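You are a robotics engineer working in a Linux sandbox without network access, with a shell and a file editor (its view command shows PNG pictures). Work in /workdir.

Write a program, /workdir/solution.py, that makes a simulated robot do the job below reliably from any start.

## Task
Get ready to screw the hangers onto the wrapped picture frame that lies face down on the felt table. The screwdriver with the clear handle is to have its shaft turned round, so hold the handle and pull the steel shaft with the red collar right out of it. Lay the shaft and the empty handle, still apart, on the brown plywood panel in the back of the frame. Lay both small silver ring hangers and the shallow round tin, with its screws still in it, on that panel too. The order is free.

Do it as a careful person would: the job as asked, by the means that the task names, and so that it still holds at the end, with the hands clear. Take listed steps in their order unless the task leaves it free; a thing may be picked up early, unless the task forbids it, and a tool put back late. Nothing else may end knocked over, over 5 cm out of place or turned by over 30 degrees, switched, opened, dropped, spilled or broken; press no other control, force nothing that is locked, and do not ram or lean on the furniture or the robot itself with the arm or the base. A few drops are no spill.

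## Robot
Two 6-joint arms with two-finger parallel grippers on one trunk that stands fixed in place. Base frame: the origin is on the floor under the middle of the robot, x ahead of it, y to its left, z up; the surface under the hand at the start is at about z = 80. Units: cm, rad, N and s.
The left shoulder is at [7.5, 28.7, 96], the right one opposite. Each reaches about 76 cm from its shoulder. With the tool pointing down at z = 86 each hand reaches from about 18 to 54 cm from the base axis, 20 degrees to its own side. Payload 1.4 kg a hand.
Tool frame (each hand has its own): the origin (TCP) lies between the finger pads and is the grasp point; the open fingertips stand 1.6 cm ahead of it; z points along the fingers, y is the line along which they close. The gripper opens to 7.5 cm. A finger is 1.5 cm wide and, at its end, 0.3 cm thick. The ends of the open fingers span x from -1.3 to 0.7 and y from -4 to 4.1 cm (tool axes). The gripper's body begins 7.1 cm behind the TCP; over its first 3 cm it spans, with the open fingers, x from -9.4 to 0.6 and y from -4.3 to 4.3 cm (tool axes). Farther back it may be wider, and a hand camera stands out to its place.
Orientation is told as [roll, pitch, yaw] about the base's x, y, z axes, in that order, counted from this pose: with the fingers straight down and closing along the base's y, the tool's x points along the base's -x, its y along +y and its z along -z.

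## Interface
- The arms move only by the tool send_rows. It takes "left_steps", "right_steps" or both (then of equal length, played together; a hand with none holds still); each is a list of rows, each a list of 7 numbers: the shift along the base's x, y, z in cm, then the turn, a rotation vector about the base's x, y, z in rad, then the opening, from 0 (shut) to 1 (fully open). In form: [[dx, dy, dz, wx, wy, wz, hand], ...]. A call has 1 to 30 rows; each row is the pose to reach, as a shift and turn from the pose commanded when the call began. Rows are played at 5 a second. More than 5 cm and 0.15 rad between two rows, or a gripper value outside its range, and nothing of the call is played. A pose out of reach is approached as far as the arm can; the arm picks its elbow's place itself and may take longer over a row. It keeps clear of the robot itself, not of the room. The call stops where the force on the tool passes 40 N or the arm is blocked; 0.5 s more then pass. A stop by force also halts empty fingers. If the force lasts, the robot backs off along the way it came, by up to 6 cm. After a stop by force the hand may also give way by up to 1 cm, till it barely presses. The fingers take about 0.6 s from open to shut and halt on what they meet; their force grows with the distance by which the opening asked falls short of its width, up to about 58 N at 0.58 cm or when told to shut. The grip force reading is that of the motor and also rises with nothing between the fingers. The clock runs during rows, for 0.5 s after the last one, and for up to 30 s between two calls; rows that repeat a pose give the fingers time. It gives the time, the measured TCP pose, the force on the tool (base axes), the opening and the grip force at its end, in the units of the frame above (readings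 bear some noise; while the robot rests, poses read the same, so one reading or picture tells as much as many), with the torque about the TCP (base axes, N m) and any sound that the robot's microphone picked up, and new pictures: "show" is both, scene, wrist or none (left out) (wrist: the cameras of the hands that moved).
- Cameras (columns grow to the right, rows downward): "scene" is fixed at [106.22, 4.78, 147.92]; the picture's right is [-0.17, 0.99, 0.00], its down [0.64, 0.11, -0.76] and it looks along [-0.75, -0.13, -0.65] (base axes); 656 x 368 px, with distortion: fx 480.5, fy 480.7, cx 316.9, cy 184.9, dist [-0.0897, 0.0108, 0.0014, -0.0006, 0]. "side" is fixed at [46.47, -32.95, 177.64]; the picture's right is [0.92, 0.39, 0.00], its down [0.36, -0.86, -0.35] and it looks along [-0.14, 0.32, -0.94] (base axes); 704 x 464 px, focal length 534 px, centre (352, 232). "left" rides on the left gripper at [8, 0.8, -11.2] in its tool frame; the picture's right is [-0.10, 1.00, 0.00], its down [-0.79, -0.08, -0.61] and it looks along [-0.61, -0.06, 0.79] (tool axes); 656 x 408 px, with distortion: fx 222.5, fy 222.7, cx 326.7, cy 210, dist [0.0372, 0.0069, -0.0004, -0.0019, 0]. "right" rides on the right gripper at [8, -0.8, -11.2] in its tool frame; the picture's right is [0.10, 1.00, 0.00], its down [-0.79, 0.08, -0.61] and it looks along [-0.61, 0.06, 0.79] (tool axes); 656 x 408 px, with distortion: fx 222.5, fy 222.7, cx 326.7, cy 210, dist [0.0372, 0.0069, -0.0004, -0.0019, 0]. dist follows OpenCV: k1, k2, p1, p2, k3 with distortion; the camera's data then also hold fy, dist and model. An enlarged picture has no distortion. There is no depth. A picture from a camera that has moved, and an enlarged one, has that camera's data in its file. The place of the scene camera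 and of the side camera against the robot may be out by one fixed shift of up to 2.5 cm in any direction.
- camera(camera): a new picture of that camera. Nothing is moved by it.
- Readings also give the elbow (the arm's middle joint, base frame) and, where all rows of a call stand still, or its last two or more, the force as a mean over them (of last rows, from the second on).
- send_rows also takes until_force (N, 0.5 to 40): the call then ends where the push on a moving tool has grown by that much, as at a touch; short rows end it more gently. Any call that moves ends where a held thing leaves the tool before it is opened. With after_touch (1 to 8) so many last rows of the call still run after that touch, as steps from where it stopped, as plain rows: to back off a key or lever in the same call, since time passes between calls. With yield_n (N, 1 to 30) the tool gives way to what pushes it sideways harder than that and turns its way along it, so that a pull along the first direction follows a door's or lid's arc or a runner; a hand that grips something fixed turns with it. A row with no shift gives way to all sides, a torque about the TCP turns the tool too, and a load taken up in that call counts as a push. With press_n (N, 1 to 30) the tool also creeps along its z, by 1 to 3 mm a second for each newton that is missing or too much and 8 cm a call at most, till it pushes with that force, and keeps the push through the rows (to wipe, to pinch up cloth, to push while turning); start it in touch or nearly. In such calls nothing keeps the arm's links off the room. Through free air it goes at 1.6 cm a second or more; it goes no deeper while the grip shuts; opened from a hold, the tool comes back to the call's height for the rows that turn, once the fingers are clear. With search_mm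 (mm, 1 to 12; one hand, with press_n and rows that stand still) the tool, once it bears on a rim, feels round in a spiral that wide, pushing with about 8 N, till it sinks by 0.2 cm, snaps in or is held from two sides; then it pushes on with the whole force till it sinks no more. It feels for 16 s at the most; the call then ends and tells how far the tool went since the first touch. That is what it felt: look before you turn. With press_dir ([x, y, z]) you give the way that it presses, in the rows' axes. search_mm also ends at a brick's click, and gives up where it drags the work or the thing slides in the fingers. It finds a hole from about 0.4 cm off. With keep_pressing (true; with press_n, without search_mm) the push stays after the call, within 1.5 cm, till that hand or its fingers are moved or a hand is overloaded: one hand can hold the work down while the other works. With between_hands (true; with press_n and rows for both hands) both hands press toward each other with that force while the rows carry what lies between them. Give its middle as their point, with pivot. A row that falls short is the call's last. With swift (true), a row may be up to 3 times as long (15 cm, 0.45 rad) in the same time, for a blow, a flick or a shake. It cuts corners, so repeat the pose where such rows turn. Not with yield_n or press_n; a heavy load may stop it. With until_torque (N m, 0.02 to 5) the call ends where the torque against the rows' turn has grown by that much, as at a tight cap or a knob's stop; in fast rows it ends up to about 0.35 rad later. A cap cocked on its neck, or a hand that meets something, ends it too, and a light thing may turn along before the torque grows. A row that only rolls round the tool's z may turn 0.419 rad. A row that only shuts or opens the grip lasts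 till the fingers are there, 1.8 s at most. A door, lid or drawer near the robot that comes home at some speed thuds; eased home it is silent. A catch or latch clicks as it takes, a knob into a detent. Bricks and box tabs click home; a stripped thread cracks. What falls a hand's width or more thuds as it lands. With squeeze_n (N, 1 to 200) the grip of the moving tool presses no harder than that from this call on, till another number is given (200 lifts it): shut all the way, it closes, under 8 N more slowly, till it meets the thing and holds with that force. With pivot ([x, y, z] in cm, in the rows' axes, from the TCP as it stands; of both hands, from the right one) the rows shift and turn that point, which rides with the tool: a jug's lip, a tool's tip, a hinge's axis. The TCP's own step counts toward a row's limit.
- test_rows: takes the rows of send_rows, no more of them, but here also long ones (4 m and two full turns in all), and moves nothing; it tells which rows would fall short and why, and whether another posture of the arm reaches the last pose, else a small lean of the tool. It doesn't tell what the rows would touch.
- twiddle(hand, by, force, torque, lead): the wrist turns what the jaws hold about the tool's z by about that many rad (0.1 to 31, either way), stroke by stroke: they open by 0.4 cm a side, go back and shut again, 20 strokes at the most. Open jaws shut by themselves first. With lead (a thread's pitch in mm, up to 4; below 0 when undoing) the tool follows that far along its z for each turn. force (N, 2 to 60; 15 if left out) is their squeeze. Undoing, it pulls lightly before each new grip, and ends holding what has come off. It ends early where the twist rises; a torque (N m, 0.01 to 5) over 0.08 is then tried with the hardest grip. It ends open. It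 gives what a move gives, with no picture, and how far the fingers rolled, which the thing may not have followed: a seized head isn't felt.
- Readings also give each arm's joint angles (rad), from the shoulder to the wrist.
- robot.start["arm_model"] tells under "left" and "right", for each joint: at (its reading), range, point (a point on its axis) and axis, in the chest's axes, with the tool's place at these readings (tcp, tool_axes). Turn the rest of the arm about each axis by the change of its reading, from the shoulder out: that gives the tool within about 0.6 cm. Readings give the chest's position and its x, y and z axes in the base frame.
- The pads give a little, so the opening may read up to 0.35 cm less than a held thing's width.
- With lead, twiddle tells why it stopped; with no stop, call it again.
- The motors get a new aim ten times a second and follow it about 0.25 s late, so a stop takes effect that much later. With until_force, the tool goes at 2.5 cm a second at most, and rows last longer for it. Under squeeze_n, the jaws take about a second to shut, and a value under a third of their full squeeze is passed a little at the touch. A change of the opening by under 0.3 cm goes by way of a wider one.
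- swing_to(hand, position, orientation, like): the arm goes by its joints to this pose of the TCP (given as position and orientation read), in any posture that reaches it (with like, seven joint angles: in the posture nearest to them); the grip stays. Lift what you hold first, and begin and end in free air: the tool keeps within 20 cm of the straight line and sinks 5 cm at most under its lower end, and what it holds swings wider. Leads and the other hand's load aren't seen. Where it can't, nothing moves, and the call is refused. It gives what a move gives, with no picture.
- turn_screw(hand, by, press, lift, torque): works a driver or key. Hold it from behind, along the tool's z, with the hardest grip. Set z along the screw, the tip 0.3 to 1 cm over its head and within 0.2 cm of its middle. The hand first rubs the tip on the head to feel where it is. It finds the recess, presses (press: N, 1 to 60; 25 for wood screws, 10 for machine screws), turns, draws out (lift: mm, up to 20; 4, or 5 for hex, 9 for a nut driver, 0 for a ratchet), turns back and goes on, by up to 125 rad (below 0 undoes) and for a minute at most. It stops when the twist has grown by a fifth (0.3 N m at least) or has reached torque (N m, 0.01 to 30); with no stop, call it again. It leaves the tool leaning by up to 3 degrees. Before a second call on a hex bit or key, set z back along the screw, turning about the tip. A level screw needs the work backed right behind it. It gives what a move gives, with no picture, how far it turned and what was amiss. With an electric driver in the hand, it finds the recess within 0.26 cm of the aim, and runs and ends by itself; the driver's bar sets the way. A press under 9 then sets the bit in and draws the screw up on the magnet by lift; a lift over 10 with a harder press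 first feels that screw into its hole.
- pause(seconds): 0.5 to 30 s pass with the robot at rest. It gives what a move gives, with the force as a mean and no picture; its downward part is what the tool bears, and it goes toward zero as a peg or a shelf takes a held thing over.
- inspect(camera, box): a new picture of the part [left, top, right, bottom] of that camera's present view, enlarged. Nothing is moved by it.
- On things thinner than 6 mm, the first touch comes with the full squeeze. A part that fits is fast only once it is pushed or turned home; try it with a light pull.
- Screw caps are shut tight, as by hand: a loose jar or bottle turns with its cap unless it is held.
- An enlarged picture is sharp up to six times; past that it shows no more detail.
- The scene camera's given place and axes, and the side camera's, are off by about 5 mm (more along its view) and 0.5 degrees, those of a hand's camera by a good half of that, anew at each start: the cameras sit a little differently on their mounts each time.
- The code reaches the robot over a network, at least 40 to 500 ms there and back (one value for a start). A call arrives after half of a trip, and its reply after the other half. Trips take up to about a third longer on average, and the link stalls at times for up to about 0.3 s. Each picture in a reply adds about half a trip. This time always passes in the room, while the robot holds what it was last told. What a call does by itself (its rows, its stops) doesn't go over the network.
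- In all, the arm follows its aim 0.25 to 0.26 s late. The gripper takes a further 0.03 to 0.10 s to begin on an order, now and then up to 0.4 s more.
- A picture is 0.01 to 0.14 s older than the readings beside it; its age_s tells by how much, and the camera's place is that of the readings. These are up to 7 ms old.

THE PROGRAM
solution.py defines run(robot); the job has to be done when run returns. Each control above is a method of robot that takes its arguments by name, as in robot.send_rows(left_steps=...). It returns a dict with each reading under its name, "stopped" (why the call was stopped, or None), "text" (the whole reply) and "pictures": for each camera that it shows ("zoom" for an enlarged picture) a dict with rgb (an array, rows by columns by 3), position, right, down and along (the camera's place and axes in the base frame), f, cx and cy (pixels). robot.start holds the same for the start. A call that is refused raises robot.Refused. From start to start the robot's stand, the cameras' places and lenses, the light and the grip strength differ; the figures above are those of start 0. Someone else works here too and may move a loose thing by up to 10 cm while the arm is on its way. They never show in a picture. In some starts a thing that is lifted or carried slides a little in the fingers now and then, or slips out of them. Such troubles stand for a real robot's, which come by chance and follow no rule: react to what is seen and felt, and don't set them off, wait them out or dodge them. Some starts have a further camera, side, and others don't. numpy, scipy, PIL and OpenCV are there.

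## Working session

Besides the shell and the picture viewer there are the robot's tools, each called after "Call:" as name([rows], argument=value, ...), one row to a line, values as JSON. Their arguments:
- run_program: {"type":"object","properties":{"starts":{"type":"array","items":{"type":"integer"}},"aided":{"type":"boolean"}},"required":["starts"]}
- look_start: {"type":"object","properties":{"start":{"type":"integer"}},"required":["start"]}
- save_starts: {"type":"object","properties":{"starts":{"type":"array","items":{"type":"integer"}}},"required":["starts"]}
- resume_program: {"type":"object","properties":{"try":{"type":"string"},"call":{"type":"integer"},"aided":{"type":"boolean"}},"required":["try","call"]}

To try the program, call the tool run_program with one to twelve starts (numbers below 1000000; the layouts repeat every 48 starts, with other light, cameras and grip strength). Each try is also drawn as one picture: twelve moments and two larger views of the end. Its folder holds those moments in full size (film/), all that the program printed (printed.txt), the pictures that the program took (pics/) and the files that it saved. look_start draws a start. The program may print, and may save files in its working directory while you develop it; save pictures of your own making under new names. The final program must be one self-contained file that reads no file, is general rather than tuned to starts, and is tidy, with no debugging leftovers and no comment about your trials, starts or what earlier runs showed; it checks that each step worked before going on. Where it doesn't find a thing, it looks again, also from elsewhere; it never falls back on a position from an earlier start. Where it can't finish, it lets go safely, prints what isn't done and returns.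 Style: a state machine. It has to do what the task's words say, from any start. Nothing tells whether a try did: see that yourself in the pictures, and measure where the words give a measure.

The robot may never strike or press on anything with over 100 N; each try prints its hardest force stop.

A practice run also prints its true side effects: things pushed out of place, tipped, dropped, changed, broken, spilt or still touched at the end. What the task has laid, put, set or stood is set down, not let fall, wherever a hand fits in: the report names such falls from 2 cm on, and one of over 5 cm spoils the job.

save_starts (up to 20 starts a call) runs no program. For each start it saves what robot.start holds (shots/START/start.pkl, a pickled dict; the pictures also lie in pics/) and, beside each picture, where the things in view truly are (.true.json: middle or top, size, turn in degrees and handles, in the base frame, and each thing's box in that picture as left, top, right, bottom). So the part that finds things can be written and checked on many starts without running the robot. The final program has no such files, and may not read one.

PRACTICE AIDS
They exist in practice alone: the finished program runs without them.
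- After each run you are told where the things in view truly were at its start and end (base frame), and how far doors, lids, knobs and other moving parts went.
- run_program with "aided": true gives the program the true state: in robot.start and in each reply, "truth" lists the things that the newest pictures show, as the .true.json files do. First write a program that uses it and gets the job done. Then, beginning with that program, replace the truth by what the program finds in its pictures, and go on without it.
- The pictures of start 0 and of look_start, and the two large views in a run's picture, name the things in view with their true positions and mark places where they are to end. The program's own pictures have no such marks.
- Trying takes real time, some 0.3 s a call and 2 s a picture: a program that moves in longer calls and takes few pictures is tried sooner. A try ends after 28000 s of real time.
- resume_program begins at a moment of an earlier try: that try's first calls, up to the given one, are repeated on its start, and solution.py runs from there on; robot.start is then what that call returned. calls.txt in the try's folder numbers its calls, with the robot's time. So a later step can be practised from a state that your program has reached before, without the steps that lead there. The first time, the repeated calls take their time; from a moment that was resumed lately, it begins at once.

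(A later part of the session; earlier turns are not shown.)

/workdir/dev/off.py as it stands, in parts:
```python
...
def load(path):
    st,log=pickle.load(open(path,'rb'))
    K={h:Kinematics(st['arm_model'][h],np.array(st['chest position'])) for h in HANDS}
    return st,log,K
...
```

Call:
run_program(starts=[16,18,19,39,40,12])

```text
start 16: the program ran to its end; ended at 415 s after 220 calls; force stops 0; side effects: none; picture: runs/020_start16/film.png
truly, at the start (base frame, cm): screwdriver middle [57.9, -11.4, 81.2], turned 3.0 degrees; frame back top [50.0, 22.5, 82.1], turned -90.0 degrees; picture hanger middle [51.9, -6.0, 80.7], turned 0.0 degrees; picture hanger middle [44.9, -8.0, 80.7], turned 0.0 degrees; screw tin middle [48.0, -22.0, 80.7], turned -90.0 degrees; wrapped picture frame middle [50.0, 22.5, 81.3], turned -90.0 degrees; cardboard strip middle [54.9, -41.5, 80.1], turned -90.0 degrees; hanging cord middle [52.2, -61.7, 80.2]; stapler base middle [61.7, -41.4, 80.2], turned to 0.1 degrees (shut 170.0, open 0.0); screwdriver shaft middle [57.8, -5.9, 81.1], turned 3.0 degrees
truly, at the end (base frame, cm): screwdriver middle [36.3, 20.9, 83.3], turned 155.0 degrees; frame back top [50.0, 22.5, 82.1], turned -90.0 degrees; picture hanger middle [35.7, 13.5, 82.8], turned 23.0 degrees; picture hanger middle [48.9, 12.5, 83.0], turned 39.0 degrees; screw tin middle [42.6, 16.6, 82.8], turned -48.0 degrees; wood screw middle [41.1, 17.2, 82.8], turned -3.0 degrees; wood screw middle [42.2, 17.9, 82.8], turned 150.0 degrees; wood screw middle [42.3, 15.4, 82.8], turned 68.0 degrees; wood screw middle [44.9, 16.1, 82.8], turned -138.0 degrees; wrapped picture frame middle [50.0, 22.5, 81.3], turned -90.0 degrees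; cardboard strip middle [54.9, -41.5, 80.1], turned -90.0 degrees; screwdriver shaft middle [53.3, 23.2, 82.9], turned -85.0 degrees; stapler base middle [61.7, -41.4, 80.2], turned to 0.1 degrees (shut 170.0, open 0.0); hanging cord middle [52.2, -61.7, 80.2]
truly, parts that move: stapler base turns from 170 (shut) to 0 (open) degrees: 0.1 at the start, 0.1 to 0.1 on the way, 0.1 at the end; stapler handle turns from 0 (shut) to 8 (open) degrees: -0 at the start, -0 to -0 on the way, -0 at the end
Done.
@56,-11,87 back_off:drv seek:drv put_aside:drv @56,25,86 back_off:shaft @36,22,88 back_off:handle seek:shaft seek:handle @52,-5,86 back_off:hg seek:hg @45,-3,86 back_off:hg seek:hg back_off:hg seek:hg

start 18: the program ran to its end; ended at 405 s after 193 calls; force stops 0; side effects: none; picture: runs/020_start18/film.png
truly, at the start (base frame, cm): screwdriver middle [57.9, -11.4, 81.2], turned 3.0 degrees; frame back top [50.0, 22.5, 82.1], turned -90.0 degrees; picture hanger middle [51.9, -6.0, 80.7], turned 0.0 degrees; picture hanger middle [44.9, -8.0, 80.7], turned 0.0 degrees; screw tin middle [48.0, -22.0, 80.7], turned -90.0 degrees; wrapped picture frame middle [50.0, 22.5, 81.3], turned -90.0 degrees; cardboard strip middle [54.9, -41.5, 80.1], turned -90.0 degrees; hanging cord middle [52.2, -61.7, 80.2]; stapler base middle [61.7, -41.5, 80.2], turned to 0.1 degrees (shut 170.0, open 0.0); screwdriver shaft middle [57.8, -6.0, 81.1], turned 3.0 degrees
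truly, at the end (base frame, cm): screwdriver middle [39.3, 28.4, 83.3], turned 86.0 degrees; frame back top [50.0, 22.5, 82.1], turned -90.0 degrees; picture hanger middle [34.9, 21.2, 82.8], turned 3.0 degrees; picture hanger middle [38.1, 14.2, 82.8], turned 38.0 degrees; screw tin middle [47.5, 16.3, 82.8], turned -64.0 degrees; wood screw middle [46.5, 17.7, 82.8], turned -18.0 degrees; wood screw middle [47.9, 18.0, 82.8], turned 122.0 degrees; wood screw middle [46.6, 15.1, 82.8], turned 53.0 degrees; wrapped picture frame middle [50.0, 22.5, 81.3], turned -90.0 degrees; wood screw middle [49.3, 15.2, 82.8], turned -152.0 degrees; cardboard strip middle [54.9, -41.5, 80.1], turned -90.0 degrees; screwdriver shaft middle [54.3, 27.3, 82.9], turned -87.0 degrees; stapler base middle [61.7, -41.5, 80.2], turned to 0.1 degrees (shut 170.0, open 0.0); hanging cord middle [52.2, -61.7, 80.2]
truly, parts that move: stapler base turns from 170 (shut) to 0 (open) degrees: 0.1 at the start, 0.1 to 0.1 on the way, 0.1 at the end; stapler handle turns from 0 (shut) to 8 (open) degrees: -0 at the start, -0 to -0 on the way, -0 at the end
Done.
@54,-6,86 back_off:drv seek:drv @57,26,87 back_off:shaft @36,18,89 back_off:handle seek:shaft seek:handle seek:hg @45,-6,86 back_off:hg seek:hg seek:hg @36,22,87 back_off:hg seek:hg

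start 19: the program ran to its end; ended at 576 s after 288 calls; force stops 0; side effects: none; picture: runs/020_start19/film.png
truly, at the start (base frame, cm): screwdriver middle [57.9, -16.4, 81.2], turned 3.0 degrees; frame back top [50.0, 17.5, 82.1], turned -90.0 degrees; picture hanger middle [51.9, -11.0, 80.7], turned 0.0 degrees; picture hanger middle [44.9, -13.0, 80.7], turned 0.0 degrees; screw tin middle [48.0, -27.0, 80.7], turned -90.0 degrees; wood screw middle [46.8, -27.6, 80.6], turned 25.0 degrees; wrapped picture frame middle [50.0, 17.5, 81.3], turned -90.0 degrees; screwdriver shaft middle [57.8, -11.0, 81.1], turned 3.0 degrees; cardboard strip middle [54.9, -46.5, 80.1], turned -90.0 degrees
truly, at the end (base frame, cm): screwdriver middle [40.2, 16.3, 83.5], turned -89.0 degrees; frame back top [50.0, 17.5, 82.1], turned -90.0 degrees; picture hanger middle [42.4, 8.0, 82.8], turned 84.0 degrees; picture hanger middle [37.5, 9.7, 83.0], turned 52.0 degrees; screw tin middle [51.2, 11.6, 82.8], turned -59.0 degrees; screwdriver shaft middle [45.6, 15.4, 83.7], turned -89.0 degrees; wood screw middle [49.2, 13.4, 82.8], turned 111.0 degrees; wrapped picture frame middle [50.0, 17.5, 81.3], turned -90.0 degrees; wood screw middle [49.8, 13.9, 82.8], turned -87.0 degrees; cardboard strip middle [54.9, -46.5, 80.1], turned -90.0 degrees; wood screw middle [51.2, 10.9, 83.2], turned 157.0 degrees; wood screw middle [52.6, 11.2, 82.8], turned -159.0 degrees; stapler base middle [61.7, -46.5, 80.2], turned to 0.1 degrees (shut 170.0, open 0.0)
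truly, parts that move: stapler base turns from 170 (shut) to 0 (open) degrees: 0.1 at the start, 0.1 to 0.1 on the way, 0.1 at the end; stapler handle turns from 0 (shut) to 8 (open) degrees: -0 at the start, -0 to -0 on the way, -0 at the end
Not done: screwdriver
back_off:drv seek:drv seek:drv back_off:tin seek:tin @49,-6,86 seek:hg @41,-0,86 back_off:hg seek:hg @43,6,87 back_off:drv seek:drv back_off:drv seek:drv put_aside:drv seek:hg seek:hg

start 39: the program ran to its end; ended at 416 s after 215 calls; force stops 0; side effects: none; picture: runs/020_start39/film.png
truly, at the start (base frame, cm): screwdriver middle [57.9, -16.4, 81.2], turned 3.0 degrees; frame back top [50.0, 17.5, 82.1], turned -90.0 degrees; picture hanger middle [51.9, -11.0, 80.7], turned 0.0 degrees; picture hanger middle [44.9, -13.0, 80.7], turned 0.0 degrees; screw tin middle [48.0, -27.0, 80.7], turned -90.0 degrees; wrapped picture frame middle [50.0, 17.5, 81.3], turned -90.0 degrees; cardboard strip middle [54.9, -46.5, 80.1], turned -90.0 degrees; hanging cord middle [52.2, -66.7, 80.2]; stapler base middle [61.7, -46.5, 80.2], turned to 0.1 degrees (shut 170.0, open 0.0); screwdriver shaft middle [57.8, -11.0, 81.1], turned 3.0 degrees
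truly, at the end (base frame, cm): screwdriver middle [36.6, 19.6, 83.3], turned 152.0 degrees; frame back top [50.0, 17.5, 82.1], turned -90.0 degrees; picture hanger middle [35.9, 8.8, 83.0], turned 36.0 degrees; picture hanger middle [49.4, 8.9, 82.8], turned 40.0 degrees; screw tin middle [42.2, 11.6, 82.8], turned -45.0 degrees; wood screw middle [40.7, 12.2, 82.8], turned -6.0 degrees; wood screw middle [41.7, 12.8, 82.8], turned 147.0 degrees; wood screw middle [41.7, 10.3, 82.8], turned 70.0 degrees; wood screw middle [44.3, 11.2, 82.8], turned -134.0 degrees; wrapped picture frame middle [50.0, 17.5, 81.3], turned -90.0 degrees; cardboard strip middle [54.9, -46.5, 80.1], turned -90.0 degrees; screwdriver shaft middle [53.8, 17.0, 82.9], turned -89.0 degrees; stapler base middle [61.7, -46.5, 80.2], turned to 0.1 degrees (shut 170.0, open 0.0)
truly, parts that move: stapler base turns from 170 (shut) to 0 (open) degrees: 0.1 at the start, 0.1 to 0.1 on the way, 0.1 at the end; stapler handle turns from 0 (shut) to 8 (open) degrees: -0 at the start, -0 to -0 on the way, -0 at the end
Done.
@50,-6,87 back_off:drv seek:drv put_aside:drv @57,18,87 back_off:shaft @37,20,87 back_off:handle seek:shaft seek:handle seek:hg @52,-9,86 back_off:hg seek:hg @46,-12,86 back_off:hg seek:hg

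start 40: the program ran to its end; ended at 389 s after 200 calls; force stops 0; side effects: none; picture: runs/020_start40/film.png
truly, at the start (base frame, cm): screwdriver middle [57.9, -16.4, 81.2], turned 3.0 degrees; frame back top [50.0, 17.5, 82.1], turned -90.0 degrees; picture hanger middle [51.9, -11.0, 80.7], turned 0.0 degrees; picture hanger middle [44.9, -13.0, 80.7], turned 0.0 degrees; screw tin middle [48.0, -27.0, 80.7], turned -90.0 degrees; wrapped picture frame middle [50.0, 17.5, 81.3], turned -90.0 degrees; wood screw middle [47.4, -25.5, 80.6], turned -50.0 degrees; wood screw middle [46.8, -27.6, 80.6], turned 25.0 degrees; wood screw middle [49.2, -28.8, 80.6], turned -179.0 degrees; screwdriver shaft middle [57.8, -11.0, 81.1], turned 3.0 degrees; cardboard strip middle [54.9, -46.5, 80.1], turned -90.0 degrees
truly, at the end (base frame, cm): screwdriver middle [40.0, 23.4, 83.3], turned 79.0 degrees; frame back top [50.0, 17.5, 82.1], turned -90.0 degrees; picture hanger middle [41.4, 8.8, 82.8], turned 47.0 degrees; picture hanger middle [36.7, 9.3, 82.8], turned 50.0 degrees; screw tin middle [51.4, 11.0, 82.8], turned -74.0 degrees; wrapped picture frame middle [50.0, 17.5, 81.3], turned -90.0 degrees; screwdriver shaft middle [54.5, 23.8, 82.9], turned -98.0 degrees; wood screw middle [50.2, 12.2, 82.8], turned -31.0 degrees; cardboard strip middle [54.9, -46.5, 80.1], turned -90.0 degrees; wood screw middle [51.3, 12.3, 82.8], turned 119.0 degrees; wood screw middle [50.4, 10.1, 82.8], turned 44.0 degrees; wood screw middle [53.1, 9.8, 82.8], turned -158.0 degrees; stapler base middle [61.7, -46.5, 80.2], turned to 0.1 degrees (shut 170.0, open 0.0)
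truly, parts that move: stapler handle turns from 0 (shut) to 8 (open) degrees: -0 at the start, -0 to -0 on the way, -0 at the end; stapler base turns from 170 (shut) to 0 (open) degrees: 0.1 at the start, 0.1 to 0.1 on the way, 0.1 at the end
Done.
@56,-15,87 back_off:drv seek:drv back_off:drv seek:drv @37,14,87 back_off:handle seek:handle @49,-6,86 back_off:hg seek:hg @37,11,87 back_off:hg seek:hg

start 12: the program ran to its end; ended at 362 s after 182 calls; force stops 0; side effects: none; picture: runs/020_start12/film.png
truly, at the start (base frame, cm): screwdriver middle [52.9, -16.4, 81.2], turned 3.0 degrees; frame back top [45.0, 17.5, 82.1], turned -90.0 degrees; picture hanger middle [46.9, -11.0, 80.7], turned 0.0 degrees; picture hanger middle [39.9, -13.0, 80.7], turned 0.0 degrees; screw tin middle [43.0, -27.0, 80.7], turned -90.0 degrees; wrapped picture frame middle [45.0, 17.5, 81.3], turned -90.0 degrees; cardboard strip middle [49.9, -46.5, 80.1], turned -90.0 degrees; wood screw middle [41.8, -27.6, 80.6], turned 25.0 degrees; wood screw middle [44.2, -28.8, 80.6], turned -179.0 degrees; wood screw middle [42.4, -25.5, 80.6], turned -50.0 degrees; hanging cord middle [47.2, -66.7, 80.2]; stapler base middle [56.7, -46.5, 80.2], turned to 0.1 degrees (shut 170.0, open 0.0); screwdriver shaft middle [52.8, -11.0, 81.1], turned 3.0 degrees; stapler middle [60.3, -37.6, 80.5], turned 68.0 degrees; stapler handle middle [61.0, -35.9, 82.2], turned to -0.0 degrees (shut 0.0, open 8.0)
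truly, at the end (base frame, cm): screwdriver middle [32.5, 19.6, 83.3], turned -27.0 degrees; frame back top [45.0, 17.5, 82.1], turned -90.0 degrees; picture hanger middle [32.4, 10.1, 83.0], turned 55.0 degrees; picture hanger middle [37.4, 8.6, 83.0], turned 50.0 degrees; screw tin middle [47.8, 11.7, 82.8], turned -48.0 degrees; wrapped picture frame middle [45.0, 17.5, 81.3], turned -90.0 degrees; cardboard strip middle [49.9, -46.5, 80.1], turned -90.0 degrees; screwdriver shaft middle [50.4, 20.5, 82.9], turned 86.0 degrees; wood screw middle [46.4, 12.3, 82.8], turned -8.0 degrees; wood screw middle [47.4, 12.9, 82.8], turned 144.0 degrees; wood screw middle [47.3, 10.4, 82.8], turned 67.0 degrees; wood screw middle [49.9, 11.1, 82.8], turned -137.0 degrees; stapler base middle [56.7, -46.5, 80.2], turned to 0.1 degrees (shut 170.0, open 0.0); stapler handle middle [61.0, -35.9, 82.2], turned to -0.0 degrees (shut 0.0, open 8.0); stapler middle [60.3, -37.6, 80.5], turned 68.0 degrees; hanging cord middle [47.2, -66.7, 80.2]
truly, parts that move: stapler base turns from 170 (shut) to 0 (open) degrees: 0.1 at the start, 0.1 to 0.1 on the way, 0.1 at the end; stapler handle turns from 0 (shut) to 8 (open) degrees: -0 at the start, -0 to -0 on the way, -0 at the end
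Done.
@47,-9,87 back_off:drv seek:drv @53,21,86 back_off:shaft @32,19,87 back_off:handle seek:shaft seek:handle @45,-7,86 back_off:hg seek:hg @36,-1,86 back_off:hg seek:hg
```

```bash
cd /workdir && ls runs | tail -8 && sed 's/  */ /g' runs/020_start19/trace.txt | grep -v camera | sed -n '/FIND_THINGS/,/LIFT tin/p' | cut -c1-150 | head -120
```

```text
019_start16
019_start17
020_start12
020_start16
020_start18
020_start19
020_start39
020_start40
FIND_THINGS None right [36.23 2.52 94.76]
 panel [49.25 18.38 82.1 ] y1
 SEE screwdriver True rest 0 0.96/0@[57.06 -9.93 81.15] y92 0.67/0@[56.69 -9.81 81.15] y-81 1.4s
 SEE tin True rest 0 0.94/0@[ 47.6 -26.38 80. ] y0 0.40/0@[ 66.23 -38.19 80. ] y0 1.1s
 SEE hanger True rest 0 0.95/0@[ 51.06 -10.26 80. ] y3 0.94/0@[ 44.1 -12.36 80. ] y-0 2.2s
 SEE hanger True rest 0 0.95/0@[ 51.06 -10.26 80. ] y3 0.94/0@[ 44.1 -12.36 80. ] y-0 2.2s
 #25 r t 57.0 n 8 [40.35, 10.86, 91.33] F [2.6, 1.8, 0.8] w 7.52 0.0 
 miss [ 0.01 -0.04 0.23] 
 #27 inspect right
 tip [ 0.67 -0.02 1.48] [0.64 0.06 1.49]
PLAN screwdriver right [39.42 11.1 89.32]
 berth screwdriver (array([40.63, 10.74, 82.31]), 35, 32) 0.0s
APPROACH screwdriver right [39.42 11.1 89.32]
 #28 r t 62.4 n 20 [58.15, -17.49, 86.72] F [-1.9, 0.0, 0.9] w 4.2 0.1 
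 miss [ 0.23 -0. 0.62] 
 SEE screwdriver True rest 0 0.89/0@[57.09 -9.93 81.15] y92 0.74/0@[57.1 -8.48 81.15] y91 0.0s
GRASP screwdriver right [ 57.56 -16.4 84.92]
 #30 r t 64.3 n 3 [57.79, -17.66, 84.65] F [-8.3, 1.4, -0.4] w 4.2 0.1 
 miss [-0.23 0.04 -0.51] 
 #31 r t 65.2 n 2 [58.05, -17.76, 85.49] F [6.2, 1.2, -0.5] w 4.2 0.0 
 miss [ 0.05 -0.05 0.33] 
 settle [ 0.05 -0.05 0.33]
 #32 r t 67.0 n 6 [58.06, -17.61, 82.06] F [1.4, 0.7, 2.4] w 4.2 0.0 
 miss [0.05 0.1 0.05] 
 SEE screwdriver True rest 0 0.74/0@[57.15 -9.78 81.15] y93 0.53/0@[ 56.56 -10.27 81.15] y97 0.0s
 settle [-0.05 -0.19 0.03]
 #34 r t 69.3 n 5 [58.06, -17.68, 81.97] F [-3.6, -0.6, 1.4] w 2.2 53.9 
LIFT screwdriver right [ 57.48 -16.73 80.16]
 #35 r t 70.7 n 4 [57.79, -17.68, 83.31] F [-2.0, 0.1, -2.0] w 2.21 54.2 
 miss [-0.29 -0.02 -0.66] room -1.54
 FIT 0.48 [-0.02 -0.03 0.24] deg [1.96 0.06 0.15]
 FIT 0.47 [-0.02 -0.03 0.25] deg [2.04 0.06 0.15]
PRESENT screwdriver right [ 57.19 -16.73 81.5 ]
 #37 r t 74.0 n 19 [53.06, -10.11, 86.51] F [-4.1, -0.7, 0.0] w 0.01 41.5 STOP stopped in row 13 (right hand): the held thing left the tool; the comma
 miss [ 3.46 -5.8 -0.01] room 1.44
 #38 r t 75.6 n 5 [53.07, -10.12, 86.52] F [-3.3, -0.1, -1.0] w 0.01 41.3 
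LOST screwdriver right [52.18 -8.99 84.73]
BACK_OFF screwdriver right [52.18 -8.99 84.73]
 #39 r t 77.4 n 5 [53.09, -10.09, 86.56] F [-5.2, -0.5, -0.1] w 4.2 0.0 
 #40 r t 79.0 n 5 [52.57, -13.26, 90.07] F [-1.4, 1.3, -2.5] w 4.2 0.1 
 miss [ 0.06 -0.03 -0.34] 
SEEK screwdriver right [ 51.72 -12.12 88.3 ]
 #41 r t 81.0 n 7 [52.37, -5.79, 93.17] F [-4.2, -2.3, -0.8] w 4.2 0.1 
 miss [0.14 0.07 0.27] 
 SEE screwdriver True rest 0 0.94/0@[56.29 -5.37 81.15] y76 0.48/0@[56.29 -4.93 81.15] y-145 0.2s
PLAN screwdriver right [51.61 -5.18 91.26]
SEEK screwdriver right [51.61 -5.18 91.26]
 #43 r t 84.3 n 9 [53.99, -8.53, 93.12] F [-6.4, -2.6, -1.5] w 4.2 0.1 
 miss [ 0.02 -0.05 0.23] 
 SEE screwdriver True rest 0 0.88/0@[56.2 -6.34 81.15] y75 0.58/0@[56.64 -5.66 81.15] y-109 0.2s
PLAN tin right [53.2 -7.63 91.22]
 berth tin (array([51.91, 8.67, 82.45]), 25, 32) 0.0s
APPROACH tin right [53.2 -7.63 91.22]
 #45 r t 89.3 n 15 [47.32, -31.21, 86.01] F [-3.7, 0.6, 1.1] w 1.8 0.2 
 miss [-0.23 -0.07 -0.2 ] 
 SEE tin True rest 0 0.87/0@[ 47.63 -26.35 80. ] y0 0.18/0@[ 48.73 -27.12 80. ] y0 0.0s
GRASP tin right [ 47.09 -30.39 84.21]
 #47 r t 91.0 n 3 [47.48, -31.25, 84.24] F [-0.3, 0.0, 2.8] w 1.8 0.1 
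 miss [-0.11 -0.04 -0.1 ] 
 settle [-0.11 -0.04 -0.1 ]
 #48 r t 92.6 n 5 [47.56, -31.22, 82.21] F [-0.9, -0.2, 2.4] w 1.8 0.1 
 miss [-0.02 -0.02 0.09] 
 SEE tin True rest 0 0.71/0@[ 47.49 -26.15 80. ] y0 0.15/0@[ 48.71 -27.25 80. ] y0 0.0s
 #50 r t 94.1 n 2 [47.65, -31.06, 82.24] F [3.7, -0.5, 0.5] w 1.8 0.1 
 miss [ 0.24 -0.19 0.09] 
 #51 r t 95.1 n 2 [47.42, -30.78, 82.24] F [-1.4, -0.9, 2.5] w 1.8 0.0 
 miss [-0.03 0.1 0.1 ] 
 settle [-0.03 0.1 0.1 ]
 #52 r t 96.8 n 5 [47.5, -30.67, 82.33] F [-3.0, 0.5, 1.3] w 0.44 53.7 
LIFT tin right [ 47.25 -29.98 80.53]
```

View /workdir/runs/020_start19/film.png

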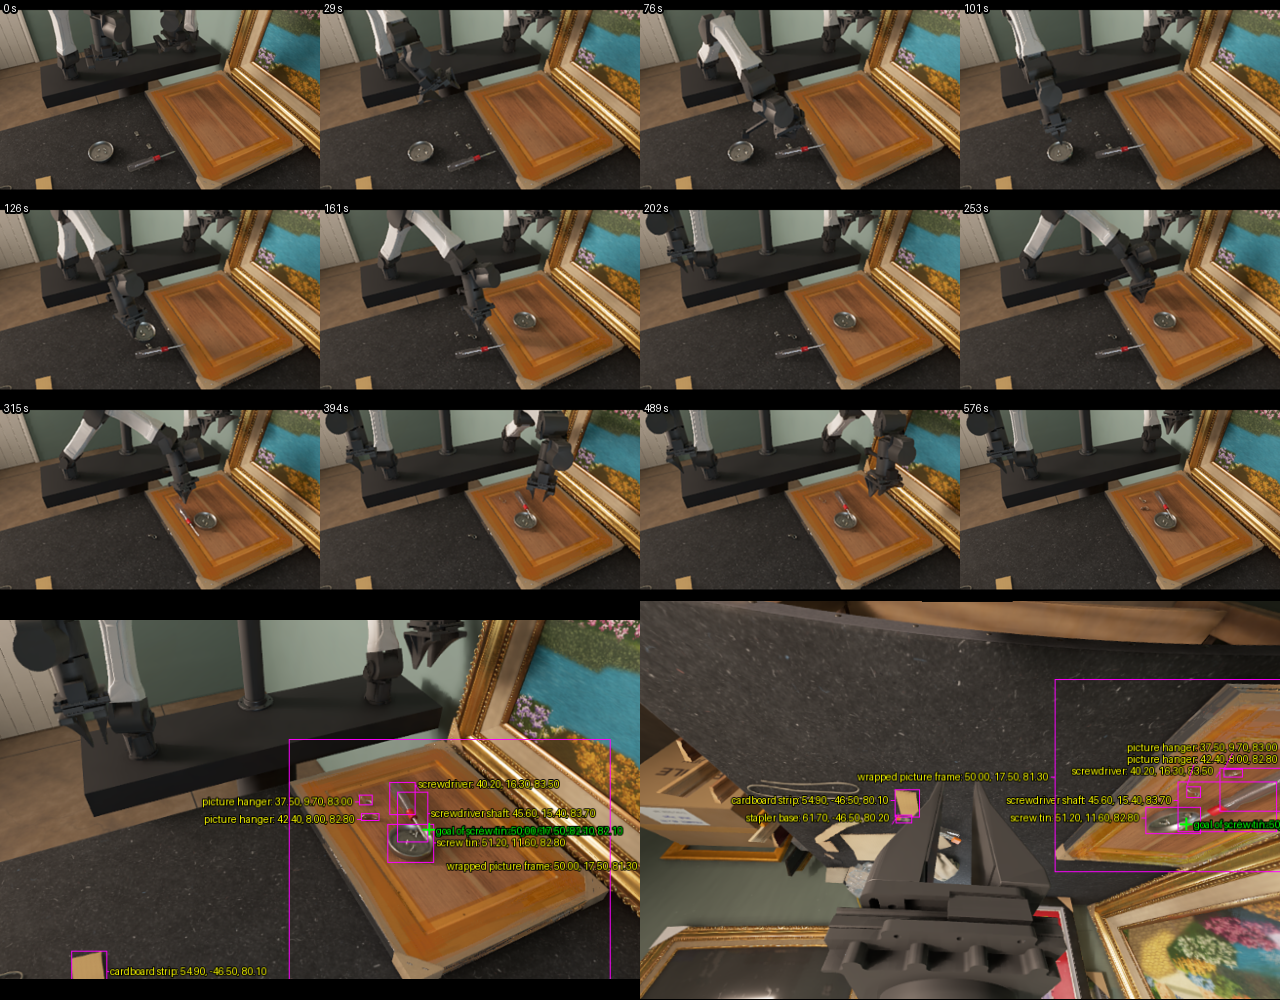

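```bash
cd /workdir && sed 's/  */ /g' runs/020_start19/trace.txt | grep "^[A-Z]\|SEE\|FIT\|STOP\|!!" | sed -n '/LIFT tin/,$p' | cut -c1-135 | head -150
```

```text
LIFT tin right [ 47.25 -29.98 80.53]
 FIT 0.67 [-0.23 -0.01 -0.13] deg [-1.97 -0.65 0.01]
 FIT 0.74 [-0.24 -0.02 -0.19] deg [-2.87 -0.81 0.04]
CARRY tin right [ 46.88 -29.98 82.01]
 #55 r t 100.5 n 19 [47.7, -26.43, 86.19] F [2.1, 0.7, -0.4] w 0.0 29.6 STOP stopped in row 8 (right hand): the held thing left the too
LOST tin right [ 47.34 -25.77 84.35]
BACK_OFF tin right [ 47.34 -25.77 84.35]
SEEK tin right [ 44.83 -25.96 88.69]
 SEE tin True rest 0 0.94/0@[ 47.52 -26.57 80. ] y0 0.26/0@[ 46.02 -10.32 80. ] y0 0.0s
PLAN tin right [ 44.34 -22.6 91.06]
APPROACH tin right [ 44.34 -22.6 91.06]
 SEE tin True rest 0 0.87/0@[ 47.52 -26.6 80. ] y0 0.29/0@[ 47.86 -27.13 80. ] y0 0.0s
GRASP tin right [ 47.42 -30.33 84.59]
 SEE tin True rest 0 0.72/0@[ 47.41 -26.39 80. ] y0 0.52/0@[ 47.24 -26.58 80. ] y0 0.0s
LIFT tin right [ 47.38 -30.49 80.45]
 FIT 0.38 [-0.15 -0.01 -0.14] deg [-1.98 -1.95 -0. ]
 FIT 0.71 [ 0.21 -0.04 -0.38] deg [-5.33 -2.01 0.13]
CARRY tin right [ 47.06 -30.56 82.12]
 FIT 0.54 [ 0. -0.02 -0.12] deg [-1.61 -0.29 -0. ]
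 FIT 0.53 [ 0. -0.02 -0.12] deg [-1.61 -0.29 0.06]
CARRY tin right [ 48.67 -14.88 84.9 ]
 FIT 0.72 [-0.15 -0.07 -0.1 ] deg [-1.23 -0.46 0. ]
 FIT 0.71 [-0.08 -0.05 -0.12] deg [-1.39 -0.96 0.01]
CARRY tin right [50.32 0.68 84.62]
 FIT 0.74 [-0.06 -0.04 -0.12] deg [-1.2 -1.29 -0.07]
 FIT 0.72 [-0.08 -0.05 -0.12] deg [-1.3 -1.08 0. ]
SET_DOWN tin right [51.11 8.8 83.86]
 SEE tin True rest 0 0.84/0@[49.94 12.5 82.1 ] y26 0.40/0@[50.7 12.94 82.1 ] y26 0.0s
PLAN hanger right [49.33 7.26 86.34]
APPROACH hanger right [49.33 7.26 86.34]
 SEE hanger True rest 0 0.99/0@[ 51.06 -10.23 80. ] y1 0.33/0@[ 51.95 -10.54 80. ] y-31 0.0s
GRASP hanger right [ 51.78 -10.08 84.44]
 SEE hanger True rest 0 0.91/0@[ 51.03 -10.23 80. ] y3 0.50/0@[ 51.76 -10.78 80. ] y-43 0.0s
LIFT hanger right [ 52.02 -10.26 80.05]
CARRY hanger right [ 52.06 -10.3 81.92]
 #90 r t 159.3 n 19 [49.17, -6.3, 86.01] F [3.7, 2.0, -1.7] w 0.09 0.1 STOP dev drop
CARRY hanger right [48.59 -5.74 84.15]
CARRY hanger right [39.67 6.3 84.72]
SET_DOWN hanger right [36.21 10.7 83.61]
 SEE hanger False rest 0 0.14/4@[35.22 10.26 82.1 ] y27 0.09/4@[36.3 9.16 82.1 ] y98 0.1s
SEEK hanger right [34.65 8.53 86.21]
 SEE hanger False rest 0 0.68/2@[38.75 -0.74 82.6 ] y17 0.66/4@[38.64 -0.62 82.6 ] y18 1.3s
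 SEE hanger False rest 0 0.67/2@[33.77 -2.63 80. ] y22 0.64/4@[34.02 -2.57 80. ] y15 1.2s
 SEE hanger False rest 0 0.81/4@[46.94 -7.46 80. ] y31 0.80/2@[47.37 -7.52 80. ] y28 1.3s
 SEE hanger True rest 0 0.77/4@[53.08 14.76 82.1 ] y132 0.76/0@[54.07 14.75 82.1 ] y115 1.3s
PLAN hanger left [40.17 11.01 93.03]
APPROACH hanger right [ 23.81 -35.83 101.11]
 SEE hanger True rest 0 0.99/0@[ 44.1 -12.36 80. ] y-0 0.0s
GRASP hanger right [ 45.09 -12.2 84.46]
 SEE hanger True rest 0 0.96/0@[ 44.1 -12.36 80. ] y1 0.49/0@[ 44.83 -11.81 80. ] y41 0.0s
LIFT hanger right [ 45.04 -12.36 80.03]
CARRY hanger right [ 45.1 -12.42 82.13]
 #116 r t 222.5 n 19 [40.73, -0.43, 85.74] F [-1.9, -2.7, 0.6] w 0.03 2.7 STOP dev drop
LOST hanger right [40.02 -0.08 83.82]
BACK_OFF hanger right [40.02 -0.08 83.82]
SEEK hanger right [37.84 -1.18 87.84]
 SEE hanger True rest 0 0.94/0@[39.12 -0.88 82.6 ] y28 0.77/0@[30.51 14.26 82.6 ] y64 0.2s
PLAN hanger right [36.96 -2.46 93.7 ]
APPROACH hanger right [36.96 -2.46 93.7 ]
 SEE hanger True rest 0 0.94/0@[39.03 -0.91 82.6 ] y29 0.27/0@[37.55 -1.64 82.6 ] y8 0.0s
GRASP hanger right [39.97 -0.45 86.54]
 SEE hanger True rest 0 0.91/0@[38.85 -1. 82.6 ] y28 0.84/0@[38.75 -1.04 82.6 ] y27 0.0s
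LIFT hanger right [39.59 -0.6 82.93]
CARRY hanger right [39.6 -0.64 84.77]
SET_DOWN hanger right [36.16 10.16 83.93]
 SEE hanger True rest 1 0.63/1@[36.73 10.34 82.1 ] y66 0.54/3@[36.16 10.68 82.1 ] y109 0.1s
PLAN screwdriver right [34.59 7.36 86.05]
APPROACH screwdriver right [34.59 7.36 86.05]
 SEE screwdriver True rest 0 0.59/0@[55.51 -6.1 81.15] y79 0.43/0@[56.06 -7.1 81.15] y73 0.0s
GRASP screwdriver right [ 54.66 -12.43 84.49]
 SEE screwdriver True rest 0 0.57/0@[55.36 -6.1 81.15] y80 0.39/0@[55.24 -7.21 81.15] y79 0.0s
LIFT screwdriver right [ 54.19 -12.86 80.04]
 FIT 0.28 [ 0. 0.03 -0.2 ] deg [-1.61 0.31 0.04]
 FIT 0.29 [-0. -0.13 0.89] deg [ 7.23 -1.38 -0.2 ]
PRESENT screwdriver right [ 53.65 -12.98 81.18]
 FIT -0.12 [ 0. -0.02 0.04] deg [ 0.22 -0.21 -0.13]
 FIT 0.10 [ 0.08 -0.47 0.93] deg [ 5.65 -5.56 -3.32]
PRESENT screwdriver right [45.8 0.32 84.51]
 #148 r t 278.0 n 18 [43.11, 5.84, 86.79] F [2.0, 1.8, -1.7] w 0.04 41.5 STOP dev drop
LOST screwdriver right [42.01 7.2 85.13]
BACK_OFF screwdriver right [42.01 7.2 85.13]
SEEK screwdriver right [40.39 4.19 89.12]
 SEE screwdriver True rest 0 0.97/0@[49.15 6.65 83.25] y0 0.64/0@[49.28 6.59 83.25] y168 0.2s
PLAN screwdriver left [44.87 10.48 93.12]
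APPROACH screwdriver right [ 23.94 -36.01 101.33]
 SEE screwdriver True rest 0 0.88/0@[49.18 6.62 83.25] y-0 0.53/0@[50.45 7.37 83.25] y6 0.0s
GRASP screwdriver right [42.78 6.53 86.8 ]
 SEE screwdriver True rest 0 0.77/0@[49.24 6.56 83.25] y-1 0.73/0@[48.9 6.56 83.25] y-1 0.0s
LIFT screwdriver right [42.38 6.83 82.17]
 FIT 0.44 [-0.02 0. 0.12] deg [-0. -0.98 0.02]
 FIT 0.43 [-0.01 0. 0.1 ] deg [-0. -0.82 0.02]
PRESENT screwdriver right [42.05 6.58 83.34]
 #164 r t 313.7 n 19 [41.99, 7.64, 87.71] F [-3.5, -4.7, -1.2] w 0.0 41.7 STOP stopped in row 7 (right hand): the held thing left the t
LOST screwdriver right [41.33 8.13 85.75]
BACK_OFF screwdriver right [41.33 8.13 85.75]
SEEK screwdriver right [38.83 7.42 89.55]
 SEE screwdriver True rest 0 0.97/0@[48.42 6.5 83.25] y0 0.58/0@[47.08 16.61 83.25] y-2 0.2s
PLAN screwdriver left [44.51 9.59 93.19]
APPROACH screwdriver right [ 24.08 -35.99 101.09]
 SEE screwdriver True rest 0 0.86/0@[48.42 6.44 83.25] y-0 0.51/0@[49.72 7.28 83.25] y6 0.0s
GRASP screwdriver right [41.76 6.58 86.44]
 SEE screwdriver True rest 0 0.77/0@[48.63 6.38 83.25] y-1 0.72/0@[48.14 6.35 83.25] y-1 0.0s
LIFT screwdriver right [41.56 6.64 82.17]
 FIT 0.48 [-0.01 0. 0.08] deg [ 0. -0.65 0.01]
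 FIT 0.48 [-0.01 0. 0.05] deg [ 0. -0.41 0.01]
PRESENT screwdriver right [41.31 6.3 83.35]
 FIT 0.49 [-0.01 -0.16 0.19] deg [ 0.15 -1.5 -1.25]
 FIT 0.47 [-0.01 -0.16 0.19] deg [ 0.16 -1.57 -1.31]
PRESENT screwdriver right [38.1 13.02 85.6 ]
 FIT 0.46 [-0.01 -0.15 0.14] deg [ 0.15 -1.15 -1.16]
 FIT 0.45 [-0.01 -0.11 0.11] deg [ 0.12 -0.86 -0.87]
EYE_COLLAR screwdriver right [37.86 14.12 85.89]
 FIT 0.75 [1. 0.52 0.37] deg [ 0.31 -2.35 -0.66]
 FIT 0.75 [-0.44 0.31 0.36] deg [ 0.25 -2.02 -1. ]
 FIT 0.71 [-1.69 -0.17 0.06] deg [ 0.56 -3.84 0.54]
 FIT 0.14 [-0.19 0.69 -0.36] deg [0.08 0.02 1.69]
 FIT 0.16 [0.53 0.32 0.8 ] deg [-0.62 5.52 -1.56]
 FIT 0.15 [0.2 0.1 0.63] deg [-1.04 8.38 0.28]
PUT_ASIDE screwdriver right [37.84 14.09 85.81]
SET_DOWN screwdriver right [37.84 14.09 85.81]
 SEE screwdriver True rest 0 0.46/0@[45.18 14.78 83.25] y-14 0.28/0@[45.99 13.62 83.25] y15 0.0s
REVIEW screwdriver right [35.74 11.09 87.62]
 SEE tin True rest 0 0.83/0@[50.06 12.47 82.1 ] y26 0.11/0@[49.22 13.79 82.1 ] y26 0.0s
 SEE hanger False rest 0 0.51/4@[53.53 14.99 82.1 ] y130 0.49/0@[54.16 14.63 82.1 ] y119 0.1s
 SEE hanger True rest 1 0.92/0@[36.4 10.07 82.1 ] y57 0.38/0@[35.77 10.31 82.1 ] y94 0.0s
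SEEK hanger left [34.07 12.06 91.03]
 SEE hanger False rest 0 0.72/4@[53.72 0.43 82.6 ] y25 0.71/3@[62.13 0.5 82.6 ] y170 1.4s
 SEE hanger False rest 0 0.74/2@[36.93 5.84 82.6 ] y160 0.73/3@[53.66 14.18 82.1 ] y-83 1.3s
 SEE hanger False rest 0 0.73/4@[63.62 -2.52 80. ] y5 0.69/0@[63.81 -3.15 80. ] y10 1.3s
 SEE hanger False rest 0 0.70/0@[70.05 7.76 82.6 ] y164 0.65/3@[69.85 0.68 82.6 ] y-142 1.3s
 SEE hanger False rest 0 0.67/4@[47.46 15.56 82.1 ] y6 0.66/0@[54.92 12.25 82.1 ] y70 1.3s
 SEE hanger False rest 0 0.76/4@[62.82 0.39 82.6 ] y18 0.69/2@[62.71 -0.1 82.6 ] y20 1.3s
 SEE hanger False rest 0 0.80/2@[68.57 9.4 82.6 ] y-99 0.70/3@[68.19 9.9 82.6 ] y-101 1.5s
 SEE hanger False rest 0 0.74/4@[53.38 14.33 82.1 ] y145 0.70/3@[41.53 -2.61 80. ] y162 1.3s
 SEE hanger False rest 0 0.69/4@[46.44 12.29 82.1 ] y-75 0.68/2@[43.19 16.03 82.1 ] y-151 1.2s
 SEE hanger False rest 0 0.66/1@[63.25 -1.07 82.6 ] y8 0.65/0@[62.76 -1.01 82.6 ] y-3 1.2s
 SEE hanger False rest 0 0.63/3@[30.79 4.78 82.6 ] y120 0.60/2@[27.95 -1.95 82.6 ] y-171 1.4s
 SEE hanger False rest 0 0.56/4@[ 65.68 -33.76 80. ] y-80 0.54/3@[ 65.99 -32.76 80. ] y109 1.1s
 SEE hanger False rest 0 0.72/2@[47.24 -7.58 80. ] y39 0.67/2@[47.49 -7.45 80. ] y-149 1.6s
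 SEE hanger False rest 0 0.60/3@[ 64.67 -39.64 80. ] y-137 0.52/4@[ 64.61 -39.64 80. ] y57 1.2s
 SEE hanger False rest 0 0.41/1@[ 42.95 -28.3 80. ] y-16 0.38/1@[ 50.01 -20.07 80. ] y27 1.0s
SEEK hanger right [ 37.18 -33.44 90.78]
 SEE hanger False rest 0 0.60/0@[40.01 2.02 82.6 ] y-164 0.58/4@[47.46 15.54 82.1 ] y13 0.9s
 SEE hanger False rest 0 0.71/2@[36.23 9.89 82.1 ] y61 0.67/2@[54.5 13.07 82.1 ] y100 1.2s
 SEE hanger False rest 0 0.71/0@[60.53 -0.58 82.6 ] y9 0.70/0@[63.76 -2.68 80. ] y11 1.2s
 SEE hanger False rest 0 0.71/2@[70.94 27.07 82.6 ] y16 0.63/0@[50.99 3.52 82.6 ] y178 1.2s
 SEE hanger False rest 0 0.64/4@[47.79 15.82 82.1 ] y12 0.63/1@[63.67 33.02 82.6 ] y44 1.1s
 SEE hanger False rest 0 0.70/0@[62.25 -0.57 82.6 ] y6 0.70/0@[64.74 -2.76 80. ] y9 1.0s
 SEE hanger False rest 0 0.67/4@[47.5 15.82 82.1 ] y9 0.62/1@[47.43 15.13 82.1 ] y-57 1.4s
 SEE hanger False rest 0 0.77/0@[36.28 9.77 82.1 ] y73 0.73/2@[36.28 9.96 82.1 ] y70 1.0s
```

```bash
cd /workdir && grep -A14 "#90 r" runs/020_start19/trace.txt | sed 's/  */ /g' | cut -c1-140; echo; for d in runs/019* runs/020*; do echo $d $(grep -B1 "^LIFT hanger" $d/trace.txt | grep -o " w [0-9.]*" | tr -d '\n'); done; python - <<'E'
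import pickle
s,log=pickle.load(open('/workdir/runs/020_start19/log.pkl','rb'))
print(log[36][1]['text'][:900])
E
```

```text
 #90 r t 159.3 n 19 [49.17, -6.3, 86.01] F [3.7, 2.0, -1.7] w 0.09 0.1 STOP dev drop
 miss [ 5.66 -7.4 0.02] room 1.32
 #91 r t 160.9 n 5 [49.16, -6.29, 86.02] F [3.3, 1.5, -0.5] w 0.09 0.1 
CARRY hanger right [48.59 -5.74 84.15]
 berth hanger (array([36.13, 10.66, 82.31]), 53, 32) 0.0s
 #92 r t 165.1 n 18 [40.49, 5.92, 86.71] F [-2.2, -4.2, 0.2] w 0.09 0.0 
 miss [0.14 0.12 0.61] room 1.87
CARRY hanger right [39.67 6.3 84.72]
 berth hanger (array([36.13, 10.66, 82.31]), 53, 32) 0.0s
 #93 r t 167.6 n 9 [37.13, 10.42, 85.64] F [1.3, -0.7, 2.0] w 0.09 0.1 
 miss [0.08 0.04 0.1 ] room 0.79
SET_DOWN hanger right [36.21 10.7 83.61]
 settle [0.08 0.04 0.1 ]
 #94 r t 169.2 n 5 [37.08, 10.36, 84.2] F [-0.9, 0.3, 3.0] w 0.05 0.1 
 miss [ 0.03 -0.04 0.12] room -0.63

runs/019_start16 w 1.4 w 1.44 w 1.44
runs/019_start17 w 1.12 w 1.42
runs/020_start12 w 1.43 w 1.43 w 1.12 w 1.1
runs/020_start16 w 1.42 w 1.43 w 1.45 w 1.41
runs/020_start18 w 1.44 w 1.44 w 1.1
runs/020_start19 w 0.34 w 1.41 w 1.1 w 0.33
runs/020_start39 w 1.46 w 1.43 w 1.44 w 1.46
runs/020_start40 w 1.43 w 1.44 w 1.42
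time: 74.0
left_position: [22.2, 30.02, 103.69]
left_orientation: [-0.01, -0.269, 0.005]
left_ft_force: [0.9, -0.5, 0.0]
left_torque: [0.01, 0.0, -0.01]
left_grip_width: 7.52
left_grasp_force: 0.0
left_joint angles: [-0.01, -0.461, 0.0, 1.932, 1.401, 1.56, -0.005]
left_elbow: [-3.74, 29.92, 119.5]
right_position: [53.06, -10.11, 86.51]
right_orientation: [0.105, -0.696, 1.21]
right_ft_force: [-4.1, -0.7, 0.0]
right_torque: [0.01, 0.02, -0.02]
right_grip_width: 0.01
right_grasp_force: 41.5
right_joint angles: [0.265, 0.784, 0.0, 1.258, 0.738, 0.955, -0.866]
right_elbow: [25.9, -24.33, 114.53]
right joints allow a turn about the tool's z of: [2.967, -1.047]
chest position: [-0.01, -0.01, 95.98]
chest axes: [[1.0, 0.0, 0.0], [0.0, 1.0, 0.0], [0.0, 0.0, 1.0]]
stopped in row 13 (right hand): the held thing left the tool; the commanded pose is now the measured one
```

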